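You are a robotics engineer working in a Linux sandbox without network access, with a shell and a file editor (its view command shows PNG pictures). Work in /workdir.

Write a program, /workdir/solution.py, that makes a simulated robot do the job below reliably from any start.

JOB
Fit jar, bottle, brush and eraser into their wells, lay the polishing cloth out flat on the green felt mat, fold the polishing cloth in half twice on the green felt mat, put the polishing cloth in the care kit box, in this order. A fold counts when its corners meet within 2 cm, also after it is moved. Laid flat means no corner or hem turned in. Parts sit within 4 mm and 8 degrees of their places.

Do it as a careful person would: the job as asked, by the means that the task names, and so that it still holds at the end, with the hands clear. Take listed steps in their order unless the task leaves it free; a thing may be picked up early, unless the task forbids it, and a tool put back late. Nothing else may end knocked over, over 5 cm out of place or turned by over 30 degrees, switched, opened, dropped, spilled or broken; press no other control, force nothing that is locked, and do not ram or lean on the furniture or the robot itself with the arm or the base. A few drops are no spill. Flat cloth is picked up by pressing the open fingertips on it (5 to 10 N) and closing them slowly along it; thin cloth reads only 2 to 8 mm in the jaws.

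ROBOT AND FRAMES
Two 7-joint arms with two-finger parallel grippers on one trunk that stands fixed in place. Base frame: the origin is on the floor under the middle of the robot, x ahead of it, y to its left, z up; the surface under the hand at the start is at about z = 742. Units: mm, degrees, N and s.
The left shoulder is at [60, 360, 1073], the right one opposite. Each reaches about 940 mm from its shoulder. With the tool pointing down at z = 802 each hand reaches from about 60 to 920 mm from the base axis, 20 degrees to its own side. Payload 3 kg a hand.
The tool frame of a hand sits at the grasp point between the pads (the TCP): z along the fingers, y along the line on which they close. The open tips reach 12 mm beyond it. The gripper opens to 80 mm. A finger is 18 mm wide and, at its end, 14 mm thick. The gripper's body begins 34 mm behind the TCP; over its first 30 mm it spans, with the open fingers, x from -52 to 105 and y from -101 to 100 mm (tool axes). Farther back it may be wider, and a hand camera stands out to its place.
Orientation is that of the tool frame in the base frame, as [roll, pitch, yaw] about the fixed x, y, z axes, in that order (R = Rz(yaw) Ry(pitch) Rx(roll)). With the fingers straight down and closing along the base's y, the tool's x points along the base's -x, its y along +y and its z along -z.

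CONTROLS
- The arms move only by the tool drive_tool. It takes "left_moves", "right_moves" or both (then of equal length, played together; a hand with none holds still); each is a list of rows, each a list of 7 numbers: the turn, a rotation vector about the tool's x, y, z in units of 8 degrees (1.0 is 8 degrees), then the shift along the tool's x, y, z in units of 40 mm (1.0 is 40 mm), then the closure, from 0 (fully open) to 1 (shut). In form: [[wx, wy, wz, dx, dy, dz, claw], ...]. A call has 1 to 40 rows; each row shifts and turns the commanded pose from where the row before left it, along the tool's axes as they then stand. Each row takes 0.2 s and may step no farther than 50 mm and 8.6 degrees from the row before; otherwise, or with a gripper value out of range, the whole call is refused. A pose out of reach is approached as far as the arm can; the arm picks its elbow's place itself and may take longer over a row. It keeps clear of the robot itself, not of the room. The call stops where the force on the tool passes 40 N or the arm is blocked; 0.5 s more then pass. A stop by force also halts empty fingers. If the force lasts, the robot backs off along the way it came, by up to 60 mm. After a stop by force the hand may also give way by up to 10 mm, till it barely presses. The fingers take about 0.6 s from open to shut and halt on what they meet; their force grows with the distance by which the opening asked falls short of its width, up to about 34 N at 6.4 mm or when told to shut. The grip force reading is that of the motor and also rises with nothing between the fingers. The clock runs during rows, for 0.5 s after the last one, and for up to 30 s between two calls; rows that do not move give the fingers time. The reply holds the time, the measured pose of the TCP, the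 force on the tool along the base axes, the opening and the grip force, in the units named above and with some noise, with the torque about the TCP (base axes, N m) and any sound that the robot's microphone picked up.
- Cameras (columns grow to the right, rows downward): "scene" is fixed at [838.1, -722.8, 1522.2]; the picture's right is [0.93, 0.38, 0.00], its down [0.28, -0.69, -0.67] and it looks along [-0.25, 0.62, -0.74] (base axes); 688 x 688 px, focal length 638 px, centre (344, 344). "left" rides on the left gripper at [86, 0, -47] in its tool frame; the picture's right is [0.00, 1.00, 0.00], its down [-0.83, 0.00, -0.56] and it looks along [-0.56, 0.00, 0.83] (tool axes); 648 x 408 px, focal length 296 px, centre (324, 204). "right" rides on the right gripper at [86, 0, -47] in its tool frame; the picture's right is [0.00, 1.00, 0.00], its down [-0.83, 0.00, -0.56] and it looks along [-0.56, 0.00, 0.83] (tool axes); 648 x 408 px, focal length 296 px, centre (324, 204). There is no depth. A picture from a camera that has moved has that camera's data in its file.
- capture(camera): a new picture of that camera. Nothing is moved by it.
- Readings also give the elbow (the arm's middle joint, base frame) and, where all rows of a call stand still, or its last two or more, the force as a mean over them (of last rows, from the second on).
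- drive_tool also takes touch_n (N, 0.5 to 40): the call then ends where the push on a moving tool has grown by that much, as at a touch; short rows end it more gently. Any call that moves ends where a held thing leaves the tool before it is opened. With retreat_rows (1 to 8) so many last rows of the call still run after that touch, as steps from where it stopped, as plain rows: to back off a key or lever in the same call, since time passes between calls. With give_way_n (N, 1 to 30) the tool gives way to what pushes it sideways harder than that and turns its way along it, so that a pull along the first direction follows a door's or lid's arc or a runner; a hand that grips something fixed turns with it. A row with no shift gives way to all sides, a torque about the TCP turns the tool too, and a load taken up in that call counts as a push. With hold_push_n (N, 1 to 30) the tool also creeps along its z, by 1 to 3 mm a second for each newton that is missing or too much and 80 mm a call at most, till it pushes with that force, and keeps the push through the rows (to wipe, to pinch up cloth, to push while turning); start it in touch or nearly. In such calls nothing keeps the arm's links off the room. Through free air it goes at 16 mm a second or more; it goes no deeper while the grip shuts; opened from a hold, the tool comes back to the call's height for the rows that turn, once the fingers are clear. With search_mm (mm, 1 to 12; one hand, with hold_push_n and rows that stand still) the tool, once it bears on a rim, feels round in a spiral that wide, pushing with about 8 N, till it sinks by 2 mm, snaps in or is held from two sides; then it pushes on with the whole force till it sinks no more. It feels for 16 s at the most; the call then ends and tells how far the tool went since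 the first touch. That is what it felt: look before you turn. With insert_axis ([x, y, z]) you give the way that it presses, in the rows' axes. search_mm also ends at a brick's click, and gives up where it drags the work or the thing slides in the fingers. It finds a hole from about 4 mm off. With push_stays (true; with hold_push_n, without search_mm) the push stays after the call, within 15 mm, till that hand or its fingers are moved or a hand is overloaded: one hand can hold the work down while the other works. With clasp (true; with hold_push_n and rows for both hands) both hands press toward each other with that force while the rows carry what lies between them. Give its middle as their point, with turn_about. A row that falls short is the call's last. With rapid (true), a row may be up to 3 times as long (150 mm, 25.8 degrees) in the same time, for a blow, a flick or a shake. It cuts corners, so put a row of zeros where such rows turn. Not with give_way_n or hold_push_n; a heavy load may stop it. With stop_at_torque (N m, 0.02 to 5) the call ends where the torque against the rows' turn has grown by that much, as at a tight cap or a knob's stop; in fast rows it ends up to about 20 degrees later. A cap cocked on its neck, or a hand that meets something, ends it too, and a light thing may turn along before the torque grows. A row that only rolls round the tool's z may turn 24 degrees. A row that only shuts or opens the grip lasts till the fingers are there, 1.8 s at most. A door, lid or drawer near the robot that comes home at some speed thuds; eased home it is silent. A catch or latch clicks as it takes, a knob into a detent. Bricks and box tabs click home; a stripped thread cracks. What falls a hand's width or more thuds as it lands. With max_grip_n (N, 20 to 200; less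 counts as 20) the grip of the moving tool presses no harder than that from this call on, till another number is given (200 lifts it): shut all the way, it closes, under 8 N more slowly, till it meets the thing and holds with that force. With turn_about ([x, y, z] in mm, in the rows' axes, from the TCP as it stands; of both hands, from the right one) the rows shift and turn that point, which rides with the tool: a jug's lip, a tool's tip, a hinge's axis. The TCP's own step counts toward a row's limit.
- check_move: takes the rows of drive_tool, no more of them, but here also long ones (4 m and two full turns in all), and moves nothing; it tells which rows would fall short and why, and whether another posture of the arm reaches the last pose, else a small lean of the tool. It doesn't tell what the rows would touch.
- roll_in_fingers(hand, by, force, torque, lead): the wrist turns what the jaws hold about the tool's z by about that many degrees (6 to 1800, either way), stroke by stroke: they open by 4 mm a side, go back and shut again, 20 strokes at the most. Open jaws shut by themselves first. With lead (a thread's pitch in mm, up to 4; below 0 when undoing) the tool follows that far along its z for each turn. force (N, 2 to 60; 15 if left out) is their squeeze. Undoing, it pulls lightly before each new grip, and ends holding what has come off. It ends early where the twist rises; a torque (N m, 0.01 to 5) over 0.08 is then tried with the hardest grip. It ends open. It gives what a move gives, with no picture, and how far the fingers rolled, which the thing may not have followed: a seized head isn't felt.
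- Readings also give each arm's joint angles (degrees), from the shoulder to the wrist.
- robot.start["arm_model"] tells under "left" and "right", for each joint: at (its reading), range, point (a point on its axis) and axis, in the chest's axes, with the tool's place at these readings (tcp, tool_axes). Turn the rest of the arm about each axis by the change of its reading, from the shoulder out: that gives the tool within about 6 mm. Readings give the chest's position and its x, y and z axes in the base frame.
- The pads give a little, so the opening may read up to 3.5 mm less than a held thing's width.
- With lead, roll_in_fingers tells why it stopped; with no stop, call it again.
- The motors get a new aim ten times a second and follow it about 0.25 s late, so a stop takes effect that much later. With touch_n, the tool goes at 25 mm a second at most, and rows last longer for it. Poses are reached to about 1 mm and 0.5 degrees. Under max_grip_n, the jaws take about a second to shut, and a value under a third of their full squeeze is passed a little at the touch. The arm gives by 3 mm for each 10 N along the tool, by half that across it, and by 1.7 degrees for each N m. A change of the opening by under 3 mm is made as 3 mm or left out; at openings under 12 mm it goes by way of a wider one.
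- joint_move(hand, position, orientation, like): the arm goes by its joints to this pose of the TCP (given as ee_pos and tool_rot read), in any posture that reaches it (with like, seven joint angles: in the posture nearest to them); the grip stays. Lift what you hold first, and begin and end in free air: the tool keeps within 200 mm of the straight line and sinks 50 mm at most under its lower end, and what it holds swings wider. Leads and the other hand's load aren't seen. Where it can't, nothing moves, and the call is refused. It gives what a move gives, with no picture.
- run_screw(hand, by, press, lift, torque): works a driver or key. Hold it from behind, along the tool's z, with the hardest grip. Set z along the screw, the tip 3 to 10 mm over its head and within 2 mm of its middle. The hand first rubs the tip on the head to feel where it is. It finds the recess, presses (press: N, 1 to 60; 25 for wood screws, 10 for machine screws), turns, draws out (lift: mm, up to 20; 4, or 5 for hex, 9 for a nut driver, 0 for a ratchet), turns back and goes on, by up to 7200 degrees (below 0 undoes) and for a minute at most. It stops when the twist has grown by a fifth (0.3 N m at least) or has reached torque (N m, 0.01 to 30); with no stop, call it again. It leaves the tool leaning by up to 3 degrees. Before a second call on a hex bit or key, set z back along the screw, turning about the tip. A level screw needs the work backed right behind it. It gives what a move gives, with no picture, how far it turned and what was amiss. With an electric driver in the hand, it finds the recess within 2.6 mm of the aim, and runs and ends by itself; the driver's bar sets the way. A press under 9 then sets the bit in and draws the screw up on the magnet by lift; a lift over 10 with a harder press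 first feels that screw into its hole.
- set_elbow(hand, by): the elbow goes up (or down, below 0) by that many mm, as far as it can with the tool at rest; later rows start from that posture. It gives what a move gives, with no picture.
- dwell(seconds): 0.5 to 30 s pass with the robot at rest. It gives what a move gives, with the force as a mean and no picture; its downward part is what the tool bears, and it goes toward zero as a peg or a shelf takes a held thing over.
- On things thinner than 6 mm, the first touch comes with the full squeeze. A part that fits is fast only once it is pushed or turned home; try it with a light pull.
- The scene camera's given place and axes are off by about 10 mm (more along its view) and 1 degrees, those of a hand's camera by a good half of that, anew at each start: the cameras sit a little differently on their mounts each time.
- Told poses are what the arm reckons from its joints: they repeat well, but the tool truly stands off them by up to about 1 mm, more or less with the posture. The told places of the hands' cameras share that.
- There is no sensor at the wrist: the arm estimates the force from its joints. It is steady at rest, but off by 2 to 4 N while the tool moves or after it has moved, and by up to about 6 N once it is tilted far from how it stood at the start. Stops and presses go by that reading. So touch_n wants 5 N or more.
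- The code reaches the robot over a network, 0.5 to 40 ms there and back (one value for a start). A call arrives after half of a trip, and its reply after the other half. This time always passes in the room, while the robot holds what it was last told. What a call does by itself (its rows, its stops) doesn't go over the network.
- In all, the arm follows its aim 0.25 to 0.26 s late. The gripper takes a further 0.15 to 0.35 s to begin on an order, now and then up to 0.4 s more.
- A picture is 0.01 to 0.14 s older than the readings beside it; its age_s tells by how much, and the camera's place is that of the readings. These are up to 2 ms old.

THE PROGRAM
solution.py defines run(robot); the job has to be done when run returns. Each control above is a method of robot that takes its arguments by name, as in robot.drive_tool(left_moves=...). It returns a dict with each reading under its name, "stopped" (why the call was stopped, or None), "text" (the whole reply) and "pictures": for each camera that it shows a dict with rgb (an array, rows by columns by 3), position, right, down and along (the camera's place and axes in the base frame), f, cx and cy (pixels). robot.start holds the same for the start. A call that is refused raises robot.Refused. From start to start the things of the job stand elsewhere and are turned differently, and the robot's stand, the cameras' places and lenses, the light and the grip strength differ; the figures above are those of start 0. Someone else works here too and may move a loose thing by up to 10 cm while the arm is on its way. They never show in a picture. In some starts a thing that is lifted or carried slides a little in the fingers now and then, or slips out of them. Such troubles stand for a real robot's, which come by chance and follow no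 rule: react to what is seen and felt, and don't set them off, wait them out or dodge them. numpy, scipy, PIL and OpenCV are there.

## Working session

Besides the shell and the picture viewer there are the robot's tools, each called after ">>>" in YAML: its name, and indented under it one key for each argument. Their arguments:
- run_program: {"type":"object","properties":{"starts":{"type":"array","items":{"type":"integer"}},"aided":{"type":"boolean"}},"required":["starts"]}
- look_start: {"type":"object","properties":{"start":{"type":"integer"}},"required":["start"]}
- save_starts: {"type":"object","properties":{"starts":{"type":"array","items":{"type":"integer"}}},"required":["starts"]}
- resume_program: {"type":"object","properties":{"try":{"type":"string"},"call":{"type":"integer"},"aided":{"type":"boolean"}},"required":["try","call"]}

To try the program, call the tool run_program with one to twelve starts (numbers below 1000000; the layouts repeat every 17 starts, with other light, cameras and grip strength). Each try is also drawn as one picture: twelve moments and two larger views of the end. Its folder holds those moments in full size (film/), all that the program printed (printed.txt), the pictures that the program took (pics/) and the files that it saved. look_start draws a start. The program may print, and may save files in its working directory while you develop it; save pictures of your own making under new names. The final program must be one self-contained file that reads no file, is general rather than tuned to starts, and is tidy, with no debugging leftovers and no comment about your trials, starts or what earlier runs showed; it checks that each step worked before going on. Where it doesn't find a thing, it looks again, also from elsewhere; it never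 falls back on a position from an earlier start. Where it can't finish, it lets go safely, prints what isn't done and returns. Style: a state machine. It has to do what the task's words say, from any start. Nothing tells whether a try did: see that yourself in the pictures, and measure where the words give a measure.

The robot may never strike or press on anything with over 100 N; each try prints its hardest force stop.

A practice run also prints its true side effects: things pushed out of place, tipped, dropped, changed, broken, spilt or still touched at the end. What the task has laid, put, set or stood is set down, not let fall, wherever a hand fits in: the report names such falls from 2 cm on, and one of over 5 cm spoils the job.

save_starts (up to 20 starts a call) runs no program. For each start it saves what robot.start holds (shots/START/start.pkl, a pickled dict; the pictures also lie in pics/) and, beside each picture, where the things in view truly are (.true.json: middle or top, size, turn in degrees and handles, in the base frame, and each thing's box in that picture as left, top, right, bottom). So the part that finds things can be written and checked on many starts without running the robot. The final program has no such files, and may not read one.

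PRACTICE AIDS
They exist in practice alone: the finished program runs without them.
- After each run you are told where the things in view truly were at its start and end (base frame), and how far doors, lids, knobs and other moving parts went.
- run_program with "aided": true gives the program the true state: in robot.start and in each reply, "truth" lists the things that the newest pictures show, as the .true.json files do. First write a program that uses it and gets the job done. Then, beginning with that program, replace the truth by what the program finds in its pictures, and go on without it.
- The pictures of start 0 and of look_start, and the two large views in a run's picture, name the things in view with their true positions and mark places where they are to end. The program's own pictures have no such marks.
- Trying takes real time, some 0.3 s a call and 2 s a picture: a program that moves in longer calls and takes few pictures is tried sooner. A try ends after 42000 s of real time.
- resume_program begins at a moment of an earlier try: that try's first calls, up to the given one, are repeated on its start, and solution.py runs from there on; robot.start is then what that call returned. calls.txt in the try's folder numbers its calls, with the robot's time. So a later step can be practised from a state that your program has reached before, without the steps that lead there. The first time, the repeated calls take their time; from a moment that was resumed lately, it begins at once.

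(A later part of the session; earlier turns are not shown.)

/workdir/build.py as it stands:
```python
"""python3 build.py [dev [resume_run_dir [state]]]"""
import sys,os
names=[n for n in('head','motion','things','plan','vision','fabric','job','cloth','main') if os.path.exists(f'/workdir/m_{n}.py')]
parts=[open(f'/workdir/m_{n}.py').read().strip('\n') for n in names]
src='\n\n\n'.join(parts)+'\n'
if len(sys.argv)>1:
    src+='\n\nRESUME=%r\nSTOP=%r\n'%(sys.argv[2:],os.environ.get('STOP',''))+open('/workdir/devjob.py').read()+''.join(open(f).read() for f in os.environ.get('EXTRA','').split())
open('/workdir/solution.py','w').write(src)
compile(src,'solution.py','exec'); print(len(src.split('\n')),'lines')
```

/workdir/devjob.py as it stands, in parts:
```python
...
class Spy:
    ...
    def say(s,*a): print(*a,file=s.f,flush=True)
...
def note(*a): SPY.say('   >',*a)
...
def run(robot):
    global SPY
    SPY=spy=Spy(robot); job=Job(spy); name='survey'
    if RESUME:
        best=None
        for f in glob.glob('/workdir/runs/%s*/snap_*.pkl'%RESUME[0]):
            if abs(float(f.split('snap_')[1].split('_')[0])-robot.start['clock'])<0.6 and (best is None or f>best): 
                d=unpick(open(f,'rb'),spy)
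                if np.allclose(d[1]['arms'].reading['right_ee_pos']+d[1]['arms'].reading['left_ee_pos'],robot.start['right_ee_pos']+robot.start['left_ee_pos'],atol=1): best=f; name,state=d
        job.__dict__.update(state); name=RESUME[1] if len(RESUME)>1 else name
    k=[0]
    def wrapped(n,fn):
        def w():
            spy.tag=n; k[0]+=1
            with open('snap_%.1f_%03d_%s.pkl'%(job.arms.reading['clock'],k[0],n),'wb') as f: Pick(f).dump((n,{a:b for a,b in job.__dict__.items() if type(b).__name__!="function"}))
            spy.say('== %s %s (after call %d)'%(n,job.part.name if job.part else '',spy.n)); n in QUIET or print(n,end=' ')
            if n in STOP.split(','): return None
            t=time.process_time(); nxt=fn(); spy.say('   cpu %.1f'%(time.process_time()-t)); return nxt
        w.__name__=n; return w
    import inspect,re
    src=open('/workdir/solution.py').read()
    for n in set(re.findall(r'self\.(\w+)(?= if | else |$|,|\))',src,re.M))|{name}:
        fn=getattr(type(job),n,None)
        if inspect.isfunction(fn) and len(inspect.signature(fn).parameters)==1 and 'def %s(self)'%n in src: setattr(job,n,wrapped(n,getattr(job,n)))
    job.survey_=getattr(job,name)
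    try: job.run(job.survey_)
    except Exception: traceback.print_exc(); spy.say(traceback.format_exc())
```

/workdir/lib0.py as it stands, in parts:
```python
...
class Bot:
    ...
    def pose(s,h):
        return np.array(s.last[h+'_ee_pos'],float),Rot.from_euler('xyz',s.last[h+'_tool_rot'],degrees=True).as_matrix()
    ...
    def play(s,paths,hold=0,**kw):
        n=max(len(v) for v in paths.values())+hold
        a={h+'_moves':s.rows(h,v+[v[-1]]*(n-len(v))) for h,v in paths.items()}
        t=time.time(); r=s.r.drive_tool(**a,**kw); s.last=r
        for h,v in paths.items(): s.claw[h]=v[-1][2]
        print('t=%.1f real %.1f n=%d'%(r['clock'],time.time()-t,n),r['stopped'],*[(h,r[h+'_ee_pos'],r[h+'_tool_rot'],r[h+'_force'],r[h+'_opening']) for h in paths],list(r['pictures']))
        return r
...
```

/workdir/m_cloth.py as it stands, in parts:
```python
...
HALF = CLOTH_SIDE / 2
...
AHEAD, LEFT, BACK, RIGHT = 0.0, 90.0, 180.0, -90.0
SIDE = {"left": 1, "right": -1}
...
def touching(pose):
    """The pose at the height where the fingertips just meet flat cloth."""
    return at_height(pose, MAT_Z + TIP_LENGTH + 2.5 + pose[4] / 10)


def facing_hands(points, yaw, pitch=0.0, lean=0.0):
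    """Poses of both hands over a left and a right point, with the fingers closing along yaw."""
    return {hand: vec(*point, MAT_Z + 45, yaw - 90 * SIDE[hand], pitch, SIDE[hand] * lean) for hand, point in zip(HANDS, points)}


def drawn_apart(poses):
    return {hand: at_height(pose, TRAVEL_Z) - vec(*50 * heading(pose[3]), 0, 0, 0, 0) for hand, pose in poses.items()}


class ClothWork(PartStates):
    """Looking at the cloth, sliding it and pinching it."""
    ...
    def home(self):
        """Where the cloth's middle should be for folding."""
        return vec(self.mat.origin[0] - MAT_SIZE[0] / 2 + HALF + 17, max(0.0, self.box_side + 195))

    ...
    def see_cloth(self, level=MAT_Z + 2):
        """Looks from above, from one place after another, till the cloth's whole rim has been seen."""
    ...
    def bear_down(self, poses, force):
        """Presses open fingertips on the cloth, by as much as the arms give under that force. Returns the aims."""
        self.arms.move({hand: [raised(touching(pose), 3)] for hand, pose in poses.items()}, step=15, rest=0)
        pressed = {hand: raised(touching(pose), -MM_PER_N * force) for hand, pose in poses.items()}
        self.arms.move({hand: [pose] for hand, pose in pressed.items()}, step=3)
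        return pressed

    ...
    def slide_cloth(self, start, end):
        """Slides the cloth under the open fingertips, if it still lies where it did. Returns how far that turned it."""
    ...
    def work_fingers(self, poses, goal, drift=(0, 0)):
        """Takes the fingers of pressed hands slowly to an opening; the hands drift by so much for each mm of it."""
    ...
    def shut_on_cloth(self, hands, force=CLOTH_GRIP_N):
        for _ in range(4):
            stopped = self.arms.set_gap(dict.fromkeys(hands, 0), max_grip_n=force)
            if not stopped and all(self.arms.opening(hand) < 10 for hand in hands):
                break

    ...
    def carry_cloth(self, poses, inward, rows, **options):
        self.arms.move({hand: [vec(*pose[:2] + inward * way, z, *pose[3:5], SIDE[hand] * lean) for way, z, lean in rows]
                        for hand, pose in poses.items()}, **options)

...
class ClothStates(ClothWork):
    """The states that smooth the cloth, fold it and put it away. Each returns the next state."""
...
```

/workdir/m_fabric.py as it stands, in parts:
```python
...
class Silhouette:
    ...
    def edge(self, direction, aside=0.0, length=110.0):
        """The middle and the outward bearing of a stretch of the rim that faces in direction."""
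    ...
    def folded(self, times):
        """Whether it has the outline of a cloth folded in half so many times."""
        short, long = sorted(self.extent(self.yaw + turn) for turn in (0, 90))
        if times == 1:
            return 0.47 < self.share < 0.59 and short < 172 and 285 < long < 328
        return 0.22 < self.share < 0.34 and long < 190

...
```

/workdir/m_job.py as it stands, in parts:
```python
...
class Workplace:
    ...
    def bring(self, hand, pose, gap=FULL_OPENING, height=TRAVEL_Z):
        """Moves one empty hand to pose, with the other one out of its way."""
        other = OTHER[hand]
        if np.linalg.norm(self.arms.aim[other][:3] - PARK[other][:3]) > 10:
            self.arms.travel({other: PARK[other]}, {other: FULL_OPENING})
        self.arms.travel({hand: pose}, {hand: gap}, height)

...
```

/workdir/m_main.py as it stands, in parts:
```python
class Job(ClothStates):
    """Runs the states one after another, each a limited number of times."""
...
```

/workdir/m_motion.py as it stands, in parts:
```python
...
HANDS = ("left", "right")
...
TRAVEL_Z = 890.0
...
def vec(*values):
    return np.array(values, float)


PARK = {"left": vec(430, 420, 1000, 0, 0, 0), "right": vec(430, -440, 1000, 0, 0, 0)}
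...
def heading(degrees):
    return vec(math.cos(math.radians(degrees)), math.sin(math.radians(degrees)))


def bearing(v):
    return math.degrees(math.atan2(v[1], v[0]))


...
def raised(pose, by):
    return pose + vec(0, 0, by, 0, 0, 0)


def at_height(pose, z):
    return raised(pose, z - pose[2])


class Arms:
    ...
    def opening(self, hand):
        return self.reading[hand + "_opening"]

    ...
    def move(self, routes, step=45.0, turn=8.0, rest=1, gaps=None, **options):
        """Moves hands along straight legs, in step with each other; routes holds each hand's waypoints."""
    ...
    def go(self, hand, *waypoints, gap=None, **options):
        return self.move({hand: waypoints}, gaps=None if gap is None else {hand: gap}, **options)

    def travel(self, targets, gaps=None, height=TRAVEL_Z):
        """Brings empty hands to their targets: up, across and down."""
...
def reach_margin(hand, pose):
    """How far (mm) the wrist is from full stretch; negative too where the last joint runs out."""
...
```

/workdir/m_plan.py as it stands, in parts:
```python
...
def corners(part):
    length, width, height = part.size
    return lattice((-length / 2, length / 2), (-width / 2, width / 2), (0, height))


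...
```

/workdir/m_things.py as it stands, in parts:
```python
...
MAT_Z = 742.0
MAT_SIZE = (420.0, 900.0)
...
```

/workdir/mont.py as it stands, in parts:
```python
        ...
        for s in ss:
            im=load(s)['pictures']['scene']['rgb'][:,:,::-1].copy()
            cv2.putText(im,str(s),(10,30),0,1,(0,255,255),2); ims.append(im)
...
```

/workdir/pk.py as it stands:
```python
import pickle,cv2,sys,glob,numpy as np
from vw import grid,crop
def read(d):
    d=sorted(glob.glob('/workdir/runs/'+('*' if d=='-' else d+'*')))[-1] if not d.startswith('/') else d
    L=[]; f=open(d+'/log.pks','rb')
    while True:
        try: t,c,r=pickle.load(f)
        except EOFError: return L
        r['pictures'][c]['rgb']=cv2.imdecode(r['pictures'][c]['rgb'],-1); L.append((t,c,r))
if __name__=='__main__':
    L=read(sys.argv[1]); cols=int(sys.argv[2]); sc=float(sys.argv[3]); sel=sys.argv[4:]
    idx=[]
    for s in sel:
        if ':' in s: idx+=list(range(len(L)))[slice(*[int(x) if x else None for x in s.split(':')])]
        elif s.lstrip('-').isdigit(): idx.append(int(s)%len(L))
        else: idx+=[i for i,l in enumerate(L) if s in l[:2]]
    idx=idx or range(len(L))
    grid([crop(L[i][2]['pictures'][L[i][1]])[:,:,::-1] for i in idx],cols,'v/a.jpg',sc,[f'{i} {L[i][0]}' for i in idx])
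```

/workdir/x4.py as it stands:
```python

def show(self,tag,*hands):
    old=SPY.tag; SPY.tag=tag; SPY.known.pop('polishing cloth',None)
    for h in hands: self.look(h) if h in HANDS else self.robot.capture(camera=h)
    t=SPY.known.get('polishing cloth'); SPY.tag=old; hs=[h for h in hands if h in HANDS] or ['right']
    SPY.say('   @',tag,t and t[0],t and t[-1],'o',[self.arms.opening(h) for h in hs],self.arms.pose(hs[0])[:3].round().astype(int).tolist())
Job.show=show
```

```bash
cd /workdir; cat > x8.py <<'E'

# name: left pitch, lean, force, depth, drift share
VARIANTS={'A':(0,-3,10,36,1),'B':(0,-3,22,36,1),'C':(0,-3.5,15,27,1),'D':(0,-3,15,46,1),'E':(20,-4.5,22,36,1),'F':(0,-3,15,36,0)}
def strip_home(self):
    x,y=self.home
    while min(reach_margin("right",vec(x+HALF-8,y-50,MAT_Z+16,90,20,3)),reach_margin("left",vec(x+HALF-8,y+58,MAT_Z+16,-90,0,-3)))<-2: x-=2
    return vec(x,y)
ClothWork.strip_home=property(strip_home)
def fold_twice(self):
    arms=self.arms; seed=int(abs(self.robot.start['left_ee_pos'][0]*10+self.robot.start['pictures']['scene']['f']*100))
    order=[list('ABCDEF')[(seed+k)%6] for k in range(5)]
    if order[-1]=='D': order=order[::-1]
    for k,name in enumerate(order):
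        pitch,lean,force,depth,share=VARIANTS[name]
        cloth=self.cloth if k==0 else self.see_cloth()
        if not cloth.folded(1): note('NOT STRIP'); 
        near_left,_,_,far_left=cloth.corners(cloth.yaw)
        inward,far,near=heading(cloth.yaw+180),cloth.edge(cloth.yaw)[0],cloth.edge(cloth.yaw+BACK)[0]
        side=cloth.edge(cloth.yaw+LEFT,-110,50)[0]
        gap=depth+9; yaw=cloth.yaw
        start=side+inward*((far-side)@inward+depth-gap/2)
        poses=facing_hands([start+inset*heading(yaw+RIGHT) for inset in (15 if pitch==0 else 18,124)],yaw,20,lean)
        poses['left'][4]=pitch
        SPY.say('   @@ VARIANT',name,k,[round(reach_margin(h,touching(poses[h]))) for h in HANDS])
        arms.travel(drawn_apart(poses),dict.fromkeys(HANDS,gap))
        arms.move({h:[p] for h,p in poses.items()},step=30)
        pressed=self.bear_down(poses,force); self.show(name+'press','left')
        self.work_fingers(pressed,gap-17,inward/2*share); self.show(name+'half','left')
        moved=lambda g:vec(*inward*(gap-g)/2*share,0,0,0,0)
        self.work_fingers({h:p+moved(arms.opening('left')) for h,p in pressed.items()},16,inward/2*share); self.show(name+'gath','left')
        shut={h:touching(p)+moved(12) for h,p in poses.items()}
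        arms.move({h:[p] for h,p in shut.items()},step=4)
        self.shut_on_cloth(HANDS)
        self.carry_cloth(shut,inward,[(8,792,0)],step=18); self.show(name+'lift','left')
        if k<4:
            back=-(gap-12)/2*(share-1)
            self.carry_cloth(shut,inward,[(back-6,772,0),(back-6,763,0)],step=12,rest=0)
            here={h:arms.aim[h].copy() for h in HANDS}; gaps=np.linspace(12,50,5)
            arms.play({h:[p-vec(*inward*(g-8)/2,0,0,0,0) for g in gaps] for h,p in here.items()},dict.fromkeys(HANDS,gaps))
            arms.move({h:[raised(arms.aim[h],40)] for h in HANDS},step=20,rest=0)
            arms.move({h:[p] for h,p in drawn_apart(poses).items()},rest=0)
    tilt=(0,20)[seed//6%2]
    whole=(near-shut['left'][:2])@inward-21+12*math.sin(math.radians(tilt))
    SPY.say('   @@ RELEASE',tilt,whole)
    z=766+tilt*0.3
    self.carry_cloth(shut,inward,[(50,825,tilt/3),(120,835,tilt*2/3),(whole-60,805,tilt),(whole-15,z+8,tilt),(whole,z,tilt)],step=18)
    self.show('over','left')
    here={h:arms.aim[h].copy() for h in HANDS}; gaps=np.linspace(12,44,5)
    arms.play({h:[p+vec(*inward*(g-8)/2,(g-8)/2*math.sin(math.radians(tilt))*0.7,0,0,0) for g in gaps] for h,p in here.items()},dict.fromkeys(HANDS,gaps))
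    self.show('open','left')
    arms.move({h:[raised(arms.aim[h],40)] for h in HANDS},step=15,rest=0)
    arms.move({h:[at_height(arms.aim[h],TRAVEL_Z)+vec(0,SIDE[h]*50,0,0,0,0)] for h in HANDS},rest=0)
    self.show('after','left')
    self.cloth.centre=cloth.centre+70*inward
    self.see_cloth(MAT_Z+6)
    return None
ClothStates.fold_twice=fold_twice
E
EXTRA="x4.py x8.py" python3 build.py dev; cat dry.py | head -50
```

```text
1874 lines
"""python3 dry.py RUN state [state...]: runs states of solution.py on a kinematic stand-in, with the cloth as the snapshot had it"""
import sys,glob,os,numpy as np,types
from scipy.spatial.transform import Rotation as R
os.makedirs('/tmp/dry_start9',exist_ok=True); os.chdir('/tmp/dry_start9')
G={'__name__':'solution'}; m=types.ModuleType('solution'); sys.modules['solution']=m; G=m.__dict__
exec(compile(open('/workdir/solution.py').read(),'solution.py','exec'),G)
class Fake:
    class Refused(Exception): pass
    def __init__(s): s.n=0
    def drive_tool(s,**k):
        r=dict(s.start); s.n+=1; out=[]
        for h in('left','right'):
            rows=k.get(h+'_moves')
            if not rows: continue
            p=np.array(r[h+'_ee_pos']); A=R.from_euler('xyz',r[h+'_tool_rot'],degrees=True).as_matrix(); worst=999; low=999
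            for row in rows:
                assert np.linalg.norm(row[:3])*8<=8.6 and np.linalg.norm(row[3:6])*40<=50,row
                p=p+A@row[3:6]*40; A=A@R.from_rotvec(np.array(row[:3])*8,degrees=True).as_matrix()
                pose=G['pose_from'](p,A,s.job.arms.aim[h][3]); worst=min(worst,G['reach_margin'](h,pose))
                low=min(low,G['clearance'](G['Frame'].of_tool(pose)(G['HAND_BODY']),s.job.obstacles()),G['Frame'].of_tool(pose)(G['HAND_BODY'])[:,2].min()-742)
            r[h+'_ee_pos']=p.tolist(); r[h+'_tool_rot']=R.from_matrix(A).as_euler('xyz',degrees=True).tolist(); r[h+'_opening']=max(4.4,80*(1-rows[-1][6]))
            out.append('%s %s o%.0f reach %.0f body %.0f'%(h[0],pose.round().astype(int).tolist(),r[h+'_opening'],worst,low))
        r['stopped']=None; r['text']=''; s.start=r; print(s.n,len(rows or k['left_moves']),*out); return r
f=Fake(); G['SPY']=types.SimpleNamespace(tag='',say=print)
def snap(name): return G['unpick'](open(sorted(glob.glob('/workdir/runs/%s*/snap_*_%s.pkl'%(sys.argv[1],name)))[-1],'rb'),f)[1]
for a in sys.argv[2:]:
    state,src,mv=(a+'::').split(':')[:3]; d=snap(src or state); f.start=d['arms'].reading
    if mv:
        t,x,y=map(float,mv.split(',')); c=d['cloth']; M=G['turned'](t)[:2,:2]
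        c.rim=(c.rim-c.centre)@M.T+(x,y); c.points=(c.points-c.centre)@M.T+(x,y); c.centre=np.array([x,y])
    job=G['Job'].__new__(G['Job']); job.__dict__.update(d); f.job=job
    job.see_cloth=lambda *a: job.cloth; job.cloth_stayed=lambda *a: True; job.show=lambda *a: print('   ',a); job.look=lambda h: None
    print('==',state,job.cloth.centre,job.cloth.yaw)
    try: print('->',getattr(job,state)())
    except G['GiveUp'] as e: print('GiveUp',e)
```

```bash
cd /workdir; sed -i "s/f.start=d\['arms'\].reading/f.start=d['arms'].reading; P=f.start.setdefault('pictures',{}); P.setdefault('scene',{'f':638.3})/" dry.py; python3 dry.py 088_start140 fold_twice 2>&1 | (head -24; echo ...; tail -22)
```

```text
== fold_twice [654.8  -2.6] -2.9814605712890625
   @@ VARIANT D 0 [-19, 13]
1 1 l [430, 421, 1000, 0, 0, 0] o80 reach 229 body 292 r [629, 9, 1030, 17, -20, 0] o80 reach 18 body 261
2 13 l [795, 101, 890, -93, 0, -3] o55 reach 4 body 177 r [784, -107, 890, 87, 20, 3] o55 reach 26 body 92
3 5 l [793, 51, 787, -93, 0, -3] o55 reach -15 body 74 r [787, -58, 787, 87, 20, 3] o55 reach 17 body 40
4 2 l [793, 51, 760, -93, 0, -3] o55 reach -19 body 46 r [787, -58, 762, 87, 20, 3] o55 reach 13 body 14
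5 5 l [793, 51, 748, -93, 0, -3] o55 reach -20 body 35 r [787, -58, 750, 87, 20, 3] o55 reach 11 body 3
    ('Dpress', 'left')
6 3 l [784, 52, 748, -93, 0, -3] o38 reach -18 body 35 r [778, -57, 750, 87, 20, 3] o38 reach 14 body 3
    ('Dhalf', 'left')
7 4 l [773, 52, 748, -93, 0, -3] o16 reach -10 body 35 r [767, -57, 750, 87, 20, 3] o16 reach 21 body 3
    ('Dgath', 'left')
8 4 l [771, 52, 756, -93, 0, -3] o16 reach -1 body 38 r [765, -56, 758, 87, 20, 3] o16 reach 30 body 6
9 1 l [771, 52, 756, -93, 0, -3] o4 reach 1 body 43 r [765, -56, 758, 87, 20, 3] o4 reach 32 body 11
10 4 l [763, 53, 792, -93, 0, 0] o4 reach 8 body 57 r [757, -56, 792, 87, 20, 0] o4 reach 40 body 23
    ('Dlift', 'left')
11 4 l [777, 52, 763, -93, 0, 0] o4 reach 6 body 55 r [771, -57, 763, 87, 20, 0] o4 reach 37 body 17
12 5 l [798, 51, 763, -93, 0, 0] o50 reach -14 body 55 r [792, -58, 763, 87, 20, 0] o50 reach 17 body 17
13 2 l [798, 51, 803, -93, 0, 0] o50 reach -11 body 75 r [792, -58, 803, 87, 20, 0] o50 reach 21 body 37
14 3 l [795, 101, 890, -93, 0, -3] o50 reach -3 body 122 r [784, -107, 890, 87, 20, 3] o50 reach 31 body 79
   @@ VARIANT E 1 [-11, 4]
15 1 l [795, 101, 890, -93, 0, -3] o50 reach 4 body 177 r [784, -107, 890, 87, 20, 3] o50 reach 40 body 92
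16 4 l [800, 98, 890, -93, 20, -4] o45 reach 6 body 142 r [789, -108, 890, 87, 20, 5] o45 reach 30 body 91
17 5 l [797, 48, 787, -93, 20, -4] o45 reach -7 body 39 r [792, -58, 787, 87, 20, 5] o45 reach 8 body 39
...
```

```bash
cd /workdir; cat > so.py <<'E'
# python3 so.py RUN: T minus B at both ends of the strip (along it, outward from the crease)
import sys,glob,re,numpy as np
for d in sorted(glob.glob('/workdir/runs/'+sys.argv[1]+'*'),key=lambda d:int(d.split('start')[-1])):
    st=''; out=[]; cur=None
    for l in open(d+'/trace.txt'):
        if l.startswith('=='): st=l.split()[1]
        m=re.match(r'\s+truth polishing cloth (\[\[.*\]\])(.*)',l)
        if m: cur=np.array(eval(m[1]),float)
        if '> cloth share' in l and st in('place_strip','fold_once','turn_strip','fold_twice') and len(out)<3:
            C=cur[:,:2]; u=C[1]-C[0]; u/=np.linalg.norm(u); v=np.array([-u[1],u[0]])
            out.append('c0 %s c1 %s  %+d,%+d  %+d,%+d'%(C[0].astype(int),C[1].astype(int),(C[3]-C[0])@u,(C[3]-C[0])@v,(C[2]-C[1])@u,(C[2]-C[1])@v))
    print(d[-3:],' | '.join(out))
E
python3 so.py 088; python3 so.py 081
```

```text
137 c0 [661 181] c1 [ 668 -122]  -6,+4  -3,+2 | c0 [497  97] c1 [800  91]  -7,+3  -5,+2
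138 c0 [665 153] c1 [ 666 -148]  -5,+5  -1,+3 | c0 [508  69] c1 [810  65]  -6,+4  -3,+2
139 c0 [659 179] c1 [ 669 -123]  -10,+1  -6,+3 | c0 [501 101] c1 [803  93]  -10,+0  -7,+3
140 c0 [657 158] c1 [ 670 -147]  -2,+7  -1,+2 | c0 [505  71] c1 [809  63]  -3,+5  -2,+1
141 c0 [670 182] c1 [ 661 -122]  -6,+5  -4,+1 | c0 [498  97] c1 [801  90]  -6,+5  -4,+1
142 c0 [669 157] c1 [ 663 -148]  -3,+4  -3,+0 | c0 [505  72] c1 [809  68]  -3,+4  -3,+1
143 c0 [669 154] c1 [ 660 -149]  -6,+6  -4,+1 | c0 [507  70] c1 [810  66]  -6,+5  -4,+1
144 c0 [715 185] c1 [ 713 -120]  -4,+6  -3,+0 | c0 [499  96] c1 [803  94]  -5,+6  -3,+1
145 c0 [669 157] c1 [ 663 -147]  -4,+5  -4,+2 | c0 [506  70] c1 [810  65]  -5,+5  -4,+2
146 c0 [659 157] c1 [ 671 -147]  -4,+6  -3,+3 | c0 [508  70] c1 [811  66]  -5,+5  -4,+1
147 c0 [661 182] c1 [ 671 -120]  -8,+3  -4,+2 | c0 [498  97] c1 [800  93]  -9,+2  -5,+2 | c0 [512  85] c1 [804  81]  -8,+1  +3,+3
148 c0 [662 154] c1 [ 673 -148]  -8,+1  -3,+3 | c0 [511  72] c1 [813  65]  -9,+0  -4,+3
121 c0 [660 155] c1 [ 667 -147]  -4,+7  -1,+2 | c0 [518  70] c1 [821  64]  -4,+6  -2,+1 | c0 [654  62] c1 [656  64]  -2,+9  +0,+9
122 c0 [667 179] c1 [ 670 -122]  -9,+4  -4,+1 | c0 [521  98] c1 [822  94]  -9,+3  -5,+1 | c0 [655  86] c1 [658  90]  -1,+8  +4,+14
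123 c0 [664 156] c1 [ 673 -146]  -6,+2  -1,+2 | c0 [519  70] c1 [821  66]  -7,+2  -2,+1 | c0 [650  70] c1 [653  64]  -8,-3  -11,-3
124 c0 [666 181] c1 [ 666 -122]  -7,+4  -5,+2 | c0 [520  99] c1 [823  91]  -6,+3  -5,+2 | c0 [520 103] c1 [824  79]  -3,+5  -5,+5
125 c0 [663 160] c1 [ 676 -145]  +2,+5  +1,+0 | c0 [517  71] c1 [822  65]  +2,+5  +0,+1 | c0 [514  69] c1 [820  61]  +8,+8  -1,+0
126 c0 [668 155] c1 [ 662 -149]  -5,+5  -4,+1 | c0 [520  70] c1 [824  62]  -5,+5  -5,+1 | c0 [655  69] c1 [659  63]  -10,-6  -18,-4
127 c0 [706 187] c1 [ 715 -115]  -2,+4  +2,+3 | c0 [566  94] c1 [868  91]  -3,+3  +1,+5 | c0 [572 100] c1 [859  93]  +2,+7  -2,+5
128 c0 [671 153] c1 [ 668 -150]  -7,+1  -4,+1 | c0 [521  71] c1 [824  65]  -7,+2  -4,+2 | c0 [654  67] c1 [660  60]  -7,+0  -12,+1
129 c0 [669 156] c1 [ 664 -147]  -7,+6  -6,+1 | c0 [522  67] c1 [825  65]  -7,+6  -6,+2 | c0 [656  63] c1 [661  58]  -9,-1  -16,+2
130 c0 [660 183] c1 [ 669 -120]  -6,+7  -4,+3 | c0 [521  98] c1 [823  93]  -7,+7  -5,+2 | c0 [654  87] c1 [658  87]  -7,+6  -14,+17
131 c0 [667 154] c1 [ 667 -148]  -8,+4  -4,+1 | c0 [522  70] c1 [824  67]  -8,+3  -5,+1 | c0 [655  67] c1 [661  64]  -8,+2  -24,+4
132 c0 [722 164] c1 [ 714 -138]  -7,+2  -3,+2 | c0 [570  72] c1 [872  66]  -8,+1  -3,+3 | c0 [705  64] c1 [708  60]  -8,-1  -12,+3
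```

```bash
cd /workdir; cat > x9.py <<'E'

def probe(self):
    arms=self.arms
    for pl,pr,x,space in ((0,20,700,110),(0,20,650,110),(10,22,700,110),(0,22,700,125)):
        def at(y,z,apart=0): return {'left':vec(x+apart,y+apart,z,-180,pl,0),'right':vec(x-space-apart,y-apart,z,0,pr,0)}
        arms.travel(at(-60,900,70),dict.fromkeys(HANDS,45))
        print('case',pl,pr,x,space)
        for y,z in ((-60,900),(-80,860),(0,860),(100,860),(210,860)):
            want=at(y,z); s=arms.move({h:[p] for h,p in want.items()},step=20)
            print(' ',y,z,[(arms.pose(h)-want[h]).round().astype(int).tolist() for h in HANDS],s,[np.round(arms.force(h)).tolist() for h in HANDS],arms.reading['text'][:260].replace('\n',' ') if s else '')
            if y in(-80,210) and pl==0 and space==110 and x==700: self.robot.capture(camera='scene')
        arms.move({h:[p] for h,p in at(210,900,70).items()})
        arms.travel(PARK)
    return None
Job.survey=probe
E
EXTRA="x4.py x9.py" python3 build.py dev
```

```text
1832 lines
```

>>> run_program:
  starts: [0]
  aided: true

```text
start 0: the program ran to its end; ended at 91 s after 46 calls; force stops 0; side effects: none; picture: runs/091_start0/film.png
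truly, at the start (base frame, mm): shoe cream jar middle [779.0, 176.0, 763.0], turned 117.0 degrees; sole wash bottle middle [700.0, -105.0, 788.0], turned -44.0 degrees; polish brush middle [730.0, 13.0, 760.0], turned -164.0 degrees; suede eraser middle [550.0, 39.0, 758.0], turned -73.0 degrees; polishing cloth middle [722.0, 338.0, 753.0], its own corners [[606.0, 411.0, 744.0], [550.0, 291.0, 743.0], [836.0, 298.0, 743.0], [887.0, 401.0, 749.0]], 40% lying open; green felt mat top [710.0, 35.0, 742.0], turned 90.0 degrees; care kit box top [616.0, -270.0, 746.0], turned -90.0 degrees; care kit box middle [655.0, -270.0, 755.0], turned -90.0 degrees
truly, at the end (base frame, mm): shoe cream jar middle [779.0, 176.0, 763.0], turned 117.0 degrees; sole wash bottle middle [700.0, -105.0, 788.0], turned -44.0 degrees; polish brush middle [730.0, 13.0, 760.0], turned -164.0 degrees; suede eraser middle [550.0, 39.0, 758.0], turned -73.0 degrees; polishing cloth middle [722.0, 338.0, 753.0], its own corners [[606.0, 411.0, 744.0], [550.0, 291.0, 743.0], [836.0, 298.0, 743.0], [887.0, 401.0, 749.0]], 40% lying open; green felt mat top [710.0, 35.0, 742.0], turned 90.0 degrees; care kit box top [616.0, -270.0, 746.0], turned -90.0 degrees; number one cube middle [580.0, 590.0, 754.0], turned -96.0 degrees; harbour style block middle [642.0, 595.0, 754.0], turned -87.0 degrees; dune style block middle [580.0, 680.0, 754.0], turned -90.0 degrees; care kit box middle [655.0, -270.0, 755.0], turned -90.0 degrees; number zero cube middle [642.0, 680.0, 754.0], turned -82.0 degrees
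.7] left_tool_rot: [-179.7, 10.0, 0.1] left_force: [1.4, -1.4, 1.4] left_torque: [0.2, 0.23, 0.1] left_opening: 44.9 left_grip_force: 0.1 left_joint angles: [16.4, 84.6, 73.5, 28.8, -66.2, 94.4, -135.9] left_elbow: [3
  0 860 [[0, 1, 0, 0, 0, 0], [0, 0, 0, 0, 0, 0]] None [[0.0, -1.0, 2.0], [-0.0, -1.0, 2.0]] 
  100 860 [[0, 1, 0, 0, 0, 0], [1, 0, 0, 0, 0, 0]] None [[-0.0, -1.0, 0.0], [0.0, 0.0, 2.0]] 
  210 860 [[-1, 0, 0, 0, 0, 0], [1, -1, -1, 0, 0, 0]] None [[-0.0, -2.0, 1.0], [-0.0, -2.0, 2.0]] 
case 0 22 700 125
  -60 900 [[8, 8, -1, 0, 0, 0], [1, 1, 1, 0, 0, 0]] out of reach [[-0.0, -2.0, 2.0], [-1.0, -0.0, 2.0]] clock: 73.5 left_ee_pos: [708.1, -52.5, 899.4] left_tool_rot: [-179.7, -0.2, 0.0] left_force: [-0.4, -1.7, 2.3] left_torque: [0.24, 0.02, 0.17] left_opening: 44.9 left_grip_force: 0.1 left_joint angles: [-1.8, 75.9, 72.9, 60.5, -69.6, 82.8, -124.7] left_elbow:
  -80 860 [[5, 16, 23, 0, 0, 0], [0, 7, 15, 0, 0, 0]] out of reach [[-0.0, -1.0, 2.0], [-1.0, 1.0, 2.0]] clock: 74.5 left_ee_pos: [705.3, -63.8, 883.0] left_tool_rot: [-179.7, -0.2, 0.0] left_force: [-0.3, -1.0, 2.2] left_torque: [0.11, 0.09, 0.15] left_opening: 44.9 left_grip_force: 0.0 left_joint angles: [-0.1, 78.4, 73.8, 58.7, -71.9, 82.7, -124.2] left_elbow:
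  0 860 [[0, 0, 0, 0, 0, 0], [1, -14, 3, 0, 0, 0]] out of reach [[-1.0, -2.0, 0.0], [-0.0, 0.0, 2.0]] clock: 76.2 left_ee_pos: [699.9, -0.2, 860.2] left_tool_rot: [179.7, 0.0, 0.1] left_force: [-0.9, -2.3, 0.3] left_torque: [0.25, 0.04, -0.07] left_opening: 44.9 left_grip_force: 0.0 left_joint angles: [-15.1, 86.4, 85.0, 74.4, -85.0, 85.9, -120.9] left_elbow: 
  100 860 [[0, -50, 1, 0, 0, 0], [0, -69, 2, 0, 0, 0]] out of reach [[0.0, -2.0, 2.0], [-1.0, -0.0, 2.0]] clock: 78.1 left_ee_pos: [700.0, 49.6, 860.6] left_tool_rot: [179.7, 0.0, 0.1] left_force: [0.1, -2.2, 1.5] left_torque: [0.21, 0.06, 0.08] left_opening: 44.9 left_grip_force: 0.0 left_joint angles: [-22.7, 82.0, 81.2, 81.9, -80.6, 82.3, -121.9] left_elbow: [3
  210 860 [[0, -105, 0, 0, 0, 0], [-1, -131, 2, 0, 0, 0]] out of reach [[-1.0, -2.0, 1.0], [-1.0, -1.0, 1.0]] clock: 80.1 left_ee_pos: [700.3, 104.8, 860.5] left_tool_rot: [-179.9, 0.1, 0.1] left_force: [-0.6, -2.0, 1.4] left_torque: [0.16, 0.01, -0.01] left_opening: 44.9 left_grip_force: 0.1 left_joint angles: [-30.6, 81.2, 81.5, 88.2, -80.9, 82.0, -123.6] left_elbow
Not done: fit the jar, fit the bottle, fit the brush, fit the eraser, lay the cloth flat, fold it once, fold it a second time, put it in the box.
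```

```bash
cd /workdir; cut -c1-125 runs/091_start0/printed.txt; grep -o "short.*\|would.*\|arm.*" runs/091_start0/trace.txt | cut -c1-200 | sort | uniq -c | head; python3 pk.py 091_start0 2 1.0
```

```text
case 0 20 700 110
  -60 900 [[14, 14, 0, 0, 0, 0], [-20, -20, 0, 0, 0, 0]] out of reach [[0.0, 0.0, 1.0], [-1.0, 0.0, 2.0]] clock: 9.1 left_ee_
  -80 860 [[9, 22, 26, 0, 0, 0], [-8, 0, 18, 0, 0, 0]] out of reach [[0.0, -0.0, 3.0], [-2.0, -0.0, 2.0]] clock: 10.0 left_ee
  0 860 [[7, -47, 21, 0, 0, 0], [-8, -78, 18, 0, 0, 0]] out of reach [[0.0, -1.0, 1.0], [-1.0, -1.0, 1.0]] clock: 10.8 left_e
  100 860 [[5, -98, 14, 0, 0, 0], [-6, -131, 13, 0, 0, 0]] out of reach [[-1.0, -0.0, 1.0], [0.0, 0.0, 1.0]] clock: 12.4 left
  210 860 [[4, -160, 12, 0, 0, 0], [-6, -199, 10, 0, 0, 0]] out of reach [[-1.0, -2.0, 0.0], [-2.0, 0.0, 2.0]] clock: 13.5 le
case 0 20 650 110
  -60 900 [[15, 15, 1, 0, 0, 0], [-15, -15, -1, 0, -1, 0]] stopped in row 6 (left hand): the arm was blocked (arm near the ot
  -80 860 [[5, 12, 13, 0, 0, 0], [0, 0, 1, 0, 0, 0]] out of reach [[0.0, -2.0, 2.0], [-0.0, 0.0, 2.0]] clock: 30.5 left_ee_po
  0 860 [[3, -41, 8, 0, 0, 0], [0, -61, 1, 0, 0, 0]] out of reach [[-0.0, -2.0, 0.0], [-2.0, 1.0, 1.0]] clock: 31.4 left_ee_p
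  100 860 [[2, -94, 6, 0, 0, 0], [0, -111, 0, 0, 0, 0]] out of reach [[1.0, -2.0, 1.0], [-0.0, -0.0, 2.0]] clock: 33.0 left_e
  210 860 [[1, -187, 5, 0, 0, 0], [0, -205, 0, 0, 0, 0]] out of reach [[1.0, -2.0, -0.0], [-0.0, 0.0, 0.0]] clock: 33.8 left_
case 10 22 700 110
  -60 900 [[0, 0, 0, 0, 0, 0], [1, 0, 0, 0, 0, 0]] None [[-2.0, -1.0, 0.0], [-1.0, 0.0, 2.0]] 
  -80 860 [[0, 4, 9, 0, 0, 0], [0, 0, 1, 0, 0, 0]] out of reach [[1.0, -1.0, 1.0], [-0.0, 1.0, 1.0]] clock: 53.0 left_ee_pos:
  0 860 [[0, 1, 0, 0, 0, 0], [0, 0, 0, 0, 0, 0]] None [[0.0, -1.0, 2.0], [-0.0, -1.0, 2.0]] 
  100 860 [[0, 1, 0, 0, 0, 0], [1, 0, 0, 0, 0, 0]] None [[-0.0, -1.0, 0.0], [0.0, 0.0, 2.0]] 
  210 860 [[-1, 0, 0, 0, 0, 0], [1, -1, -1, 0, 0, 0]] None [[-0.0, -2.0, 1.0], [-0.0, -2.0, 2.0]] 
case 0 22 700 125
  -60 900 [[8, 8, -1, 0, 0, 0], [1, 1, 1, 0, 0, 0]] out of reach [[-0.0, -2.0, 2.0], [-1.0, -0.0, 2.0]] clock: 73.5 left_ee_p
  -80 860 [[5, 16, 23, 0, 0, 0], [0, 7, 15, 0, 0, 0]] out of reach [[-0.0, -1.0, 2.0], [-1.0, 1.0, 2.0]] clock: 74.5 left_ee_
  0 860 [[0, 0, 0, 0, 0, 0], [1, -14, 3, 0, 0, 0]] out of reach [[-1.0, -2.0, 0.0], [-0.0, 0.0, 2.0]] clock: 76.2 left_ee_pos
  100 860 [[0, -50, 1, 0, 0, 0], [0, -69, 2, 0, 0, 0]] out of reach [[0.0, -2.0, 2.0], [-1.0, -0.0, 2.0]] clock: 78.1 left_ee
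  210 860 [[0, -105, 0, 0, 0, 0], [-1, -131, 2, 0, 0, 0]] out of reach [[-1.0, -2.0, 1.0], [-1.0, -1.0, 1.0]] clock: 80.1 lef
Not done: fit the jar, fit the bottle, fit the brush, fit the eraser, lay the cloth flat, fold it once, fold it a second time
      2 arm can: row 1 (row 1: the arm is stretched; short by 19.0 mm and 6.0 degrees) stops so far: 1
      1 arm can: row 1 (row 1: the arm would meet the other arm; short by 13.0 mm and 0.0 degrees)
      1 arm can: row 1 (row 1: the arm would meet the other arm; short by 3.0 mm and 0.0 degrees) stops so far: 1
      2 arm can: row 2 (row 2: the arm would meet the other arm; short by 10.0 mm and 0.0 degrees) stops so far: 1
      1 arm can: row 2 (row 2: the arm would meet the other arm; short by 17.0 mm and 0.0 degrees) right hand out of reach, approached as far as the arm can: row 2 (row 2: the arm would meet the other arm; sh
      1 arm can: row 23 (row 23: the arm is stretched; short by 20.0 mm and 6.0 degrees) stops so far: 1
      2 arm can: row 3 (row 3: the arm would meet the other arm; short by 12.0 mm and 0.0 degrees) stops so far: 1
      1 arm can: row 3 (row 3: the arm would meet the other arm; short by 13.0 mm and 0.0 degrees)
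      1 arm can: row 3 (row 3: the arm would meet the other arm; short by 14.0 mm and 0.0 degrees)
      1 arm can: row 3 (row 3: the arm would meet the other arm; short by 18.0 mm and 0.0 degrees) stops so far: 1
```

View /workdir/v/a.jpg

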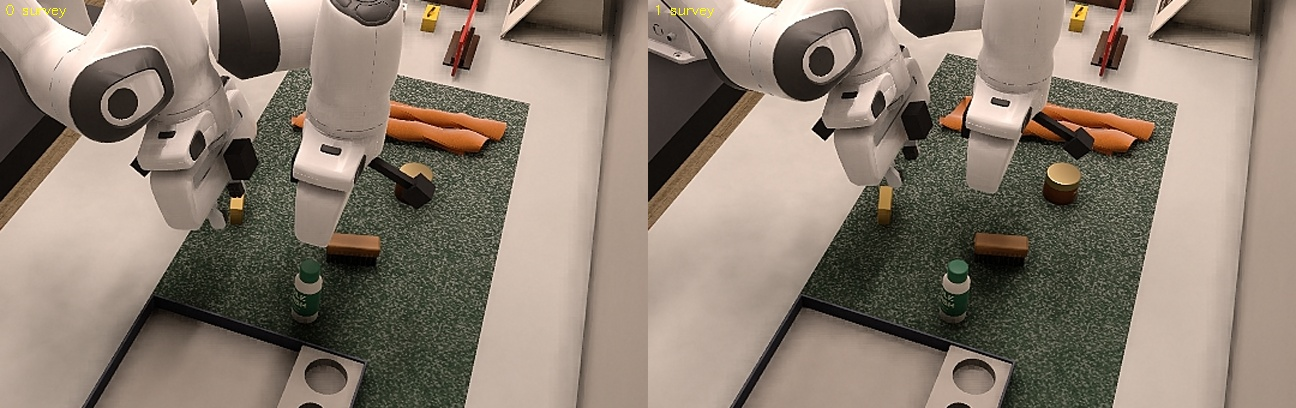

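```bash
cd /workdir; cat > x8.py <<'E'

# name: left pitch, lean, force, depth, drift share
VARIANTS={'A':(0,-3,10,36,1),'B':(0,-3,22,36,1),'C':(0,-3.5,15,27,1),'D':(0,-3,15,46,1),'E':(10,-4,18,36,1),'F':(0,-3,15,36,0)}
ClothWork.home=property(lambda self: vec(self.mat.origin[0]-MAT_SIZE[0]/2+HALF+17,90))
def place_strip(self):
    cloth=self.see_cloth()
    if not cloth.folded(1): return self.study_cloth
    self.steps_done=2
    goal=vec(self.home[0]-75,112)
    if np.all(np.abs(cloth.centre-goal)<(12,16)) and abs(cloth.yaw)<4: return self.fold_twice
    self.slide_cloth(vec(*cloth.centre,cloth.yaw),vec(*goal,0))
    return self.place_strip
ClothStates.place_strip=place_strip
def scoop1(self,h,hem,inward,pitch,lean,force,depth,share,name):
    arms=self.arms; gap=depth+9
    pose=vec(*hem+inward*(depth-gap/2),MAT_Z+45,bearing(inward)-180-90*SIDE[h],pitch,SIDE[h]*lean); poses={h:pose}
    SPY.say('   @@ VARIANT',name,round(reach_margin(h,touching(pose))))
    if h=='left': self.bring(h,at_height(pose,TRAVEL_Z),gap)
    else: arms.travel(drawn_apart(poses),{h:gap})
    arms.go(h,pose,step=30)
    pressed=self.bear_down(poses,force); self.show(name+'press',h)
    self.work_fingers(pressed,gap-15,inward/2*share); self.show(name+'half',h)
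    moved=lambda g:vec(*inward*(gap-g)/2*share,0,0,0,0)
    self.work_fingers({h:pressed[h]+moved(arms.opening(h))},16,inward/2*share); self.show(name+'gath',h)
    shut=touching(pose)+moved(12)
    arms.go(h,shut,step=4)
    self.shut_on_cloth([h])
    return shut,gap
def fold_twice(self):
    arms=self.arms; seed=int(abs(self.robot.start['left_ee_pos'][0]*10+self.robot.start['pictures']['scene']['f']*100))
    order=[list('ABCDEF')[(seed+k)%6] for k in range(4)]
    if order[-1]=='D': order=order[::-1]
    for k,name in enumerate(order):
        pitch,lean,force,depth,share=VARIANTS[name]
        cloth=self.cloth if k==0 else self.see_cloth()
        yaw=cloth.yaw; inward=heading(yaw+LEFT)
        end,other,side=cloth.edge(yaw+RIGHT,35,60)[0],cloth.edge(yaw+LEFT)[0],cloth.edge(yaw,-100,60)[0]
        corner=side+inward*((end-side)@inward)
        shut,gap=scoop1(self,'left',corner-15*heading(yaw),inward,pitch,lean,force,depth,share,name)
        self.carry_cloth({'left':shut},inward,[(4,785,0)],step=15); self.show(name+'lift','left')
        if k<3:
            back=-(gap-12)/2*(share-1)
            self.carry_cloth({'left':shut},inward,[(back-6,772,0),(back-6,763,0)],step=12,rest=0)
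            here=arms.aim['left'].copy(); gaps=np.linspace(12,50,5)
            arms.play({'left':[here-vec(*inward*(g-8)/2,0,0,0,0) for g in gaps]},{'left':gaps})
            arms.go('left',raised(arms.aim['left'],40),step=20,rest=0)
    shut[4]=13
    self.carry_cloth({'left':shut},inward,[(0,768,0)],step=15)
    right,_=scoop1(self,'right',corner-126*heading(yaw)+inward*2,inward,20,-3,12,34,1,'R')
    right[:2]+=inward*((shut-right)[:2]@inward)*0
    held={'left':shut,'right':right}
    tilt=(0,20)[seed//6%2]
    whole=(other-right[:2])@inward-21+12*math.sin(math.radians(tilt))
    held['left']=shut+vec(*inward*((right-shut)[:2]@inward),0,0,0,0)
    SPY.say('   @@ RELEASE',tilt,whole)
    z=766+tilt*0.3
    self.carry_cloth(held,inward,[(12,795,0)],step=18); self.show('up','left')
    self.carry_cloth(held,inward,[(50,825,tilt/3),(120,835,tilt*2/3),(whole-60,805,tilt),(whole-15,z+8,tilt),(whole,z,tilt)],step=18)
    self.show('over','left','right')
    here={h:arms.aim[h].copy() for h in HANDS}; gaps=np.linspace(12,44,5)
    arms.play({h:[p+vec(*inward*(g-8)/2,(g-8)/2*math.sin(math.radians(tilt))*0.7,0,0,0) for g in gaps] for h,p in here.items()},dict.fromkeys(HANDS,gaps))
    self.show('open','left')
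    arms.move({h:[raised(arms.aim[h],40)] for h in HANDS},step=15,rest=0)
    arms.move(drawn_apart({h:arms.aim[h] for h in HANDS}).__class__({h:[p] for h,p in drawn_apart({h:arms.aim[h] for h in HANDS}).items()}),rest=0)
    self.show('after','left')
    self.cloth.centre=cloth.centre+70*inward
    self.see_cloth(MAT_Z+6)
    return None
ClothStates.fold_twice=fold_twice
E
EXTRA="x4.py x8.py" python3 build.py dev; python3 dry.py 088_start144 fold_twice::-90,643,100 2>&1 | (head -22; echo ...); python3 dry.py 088_start144 fold_twice::-90,643,100 2>&1 | tail -32
```

```text
1886 lines
== fold_twice [643. 100.] -2.3293991088867188
   @@ VARIANT E -5
1 1 r [585, 23, 1029, 18, -10, 0] o80 reach 82 body 239
2 12 r [430, -440, 1000, 0, 0, 0] o80 reach 120 body 211
3 1 l [431, 420, 1000, 0, 0, 0] o80 reach 228 body 292
4 24 l [699, -39, 890, 178, 10, -4] o45 reach -209 body 112
5 5 l [699, -39, 787, -182, 10, -4] o45 reach -2 body 42
6 2 l [699, -39, 760, -182, 10, -4] o45 reach -5 body 21
7 6 l [699, -39, 748, -182, 10, -4] o45 reach -7 body 19
    ('Epress', 'left')
8 3 l [699, -31, 748, -182, 10, -4] o30 reach -5 body 19
    ('Ehalf', 'left')
9 3 l [699, -24, 748, -182, 10, -4] o16 reach -2 body 19
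    ('Egath', 'left')
10 4 l [699, -22, 758, -182, 10, -4] o16 reach 1 body 23
11 1 l [699, -22, 758, -182, 10, -4] o4 reach 3 body 29
12 3 l [700, -18, 785, -182, 10, 0] o4 reach 9 body 41
    ('Elift', 'left')
13 3 l [699, -28, 763, -182, 10, 0] o4 reach 7 body 34
14 5 l [698, -49, 763, -182, 10, 0] o50 reach -3 body 25
15 2 l [698, -49, 803, -182, 10, 0] o50 reach -0 body 45
   @@ VARIANT F 27
...
    ('Bhalf', 'left')
48 3 l [699, -24, 744, -182, 0, -3] o16 reach 30 body 31
    ('Bgath', 'left')
49 5 l [699, -22, 756, -182, 0, -3] o16 reach 33 body 34
50 1 l [699, -22, 756, -182, 0, -3] o4 reach 35 body 38
51 3 l [700, -18, 785, -182, 0, 0] o4 reach 41 body 41
    ('Blift', 'left')
52 3 l [699, -22, 768, -182, 13, 0] o4 reach 1 body 36
   @@ VARIANT R 136
53 1 r [430, -440, 1000, 0, 0, 0] o80 reach 234 body 266
54 11 r [538, -31, 890, -2, 20, 3] o43 reach 129 body 139
55 5 r [588, -33, 787, -2, 20, 3] o43 reach 131 body 38
56 2 r [588, -33, 762, -2, 20, 3] o43 reach 136 body 14
57 5 r [588, -33, 752, -2, 20, 3] o43 reach 136 body 5
    ('Rpress', 'right')
58 3 r [588, -26, 752, -2, 20, 3] o28 reach 134 body 5
    ('Rhalf', 'right')
59 2 r [588, -20, 752, -2, 20, 3] o16 reach 133 body 5
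    ('Rgath', 'right')
60 3 r [588, -18, 758, -2, 20, 3] o16 reach 133 body 8
61 1 r [588, -18, 758, -2, 20, 3] o4 reach 133 body 11
   @@ RELEASE 0 252.92887237738933
62 4 l [700, -10, 795, -182, 13, 0] o4 reach 4 body 44 r [589, -6, 795, -2, 20, 0] o4 reach 129 body 24
    ('up', 'left')
63 18 l [710, 230, 766, -182, 13, 0] o4 reach 15 body 34 r [599, 235, 766, -2, 20, 0] o4 reach 21 body 20
    ('over', 'left', 'right')
64 5 l [710, 248, 766, -182, 13, 0] o44 reach 44 body 34 r [599, 253, 766, -2, 20, 0] o44 reach 6 body 20
    ('open', 'left')
65 3 l [710, 248, 806, -182, 13, 0] o44 reach 44 body 47 r [599, 253, 806, -2, 20, 0] o44 reach 9 body 33
66 3 l [760, 246, 890, -182, 13, 0] o44 reach 35 body 102 r [550, 255, 890, -2, 20, 0] o44 reach 25 body 88
    ('after', 'left')
-> None
```

```bash
cd /workdir; sed -i 's/self.home\[0\]-75,112/self.home[0]-78,116/; s/<(12,16)/<(12,12)/; s/shut\[4\]=13/shut[4]=12/; s/inward,20,-3,12,34,1/inward,22,-3,12,34,1/; s/HALF+17,90/HALF+17,100/' x8.py; EXTRA="x4.py x8.py" python3 build.py dev
```

```text
1886 lines
```

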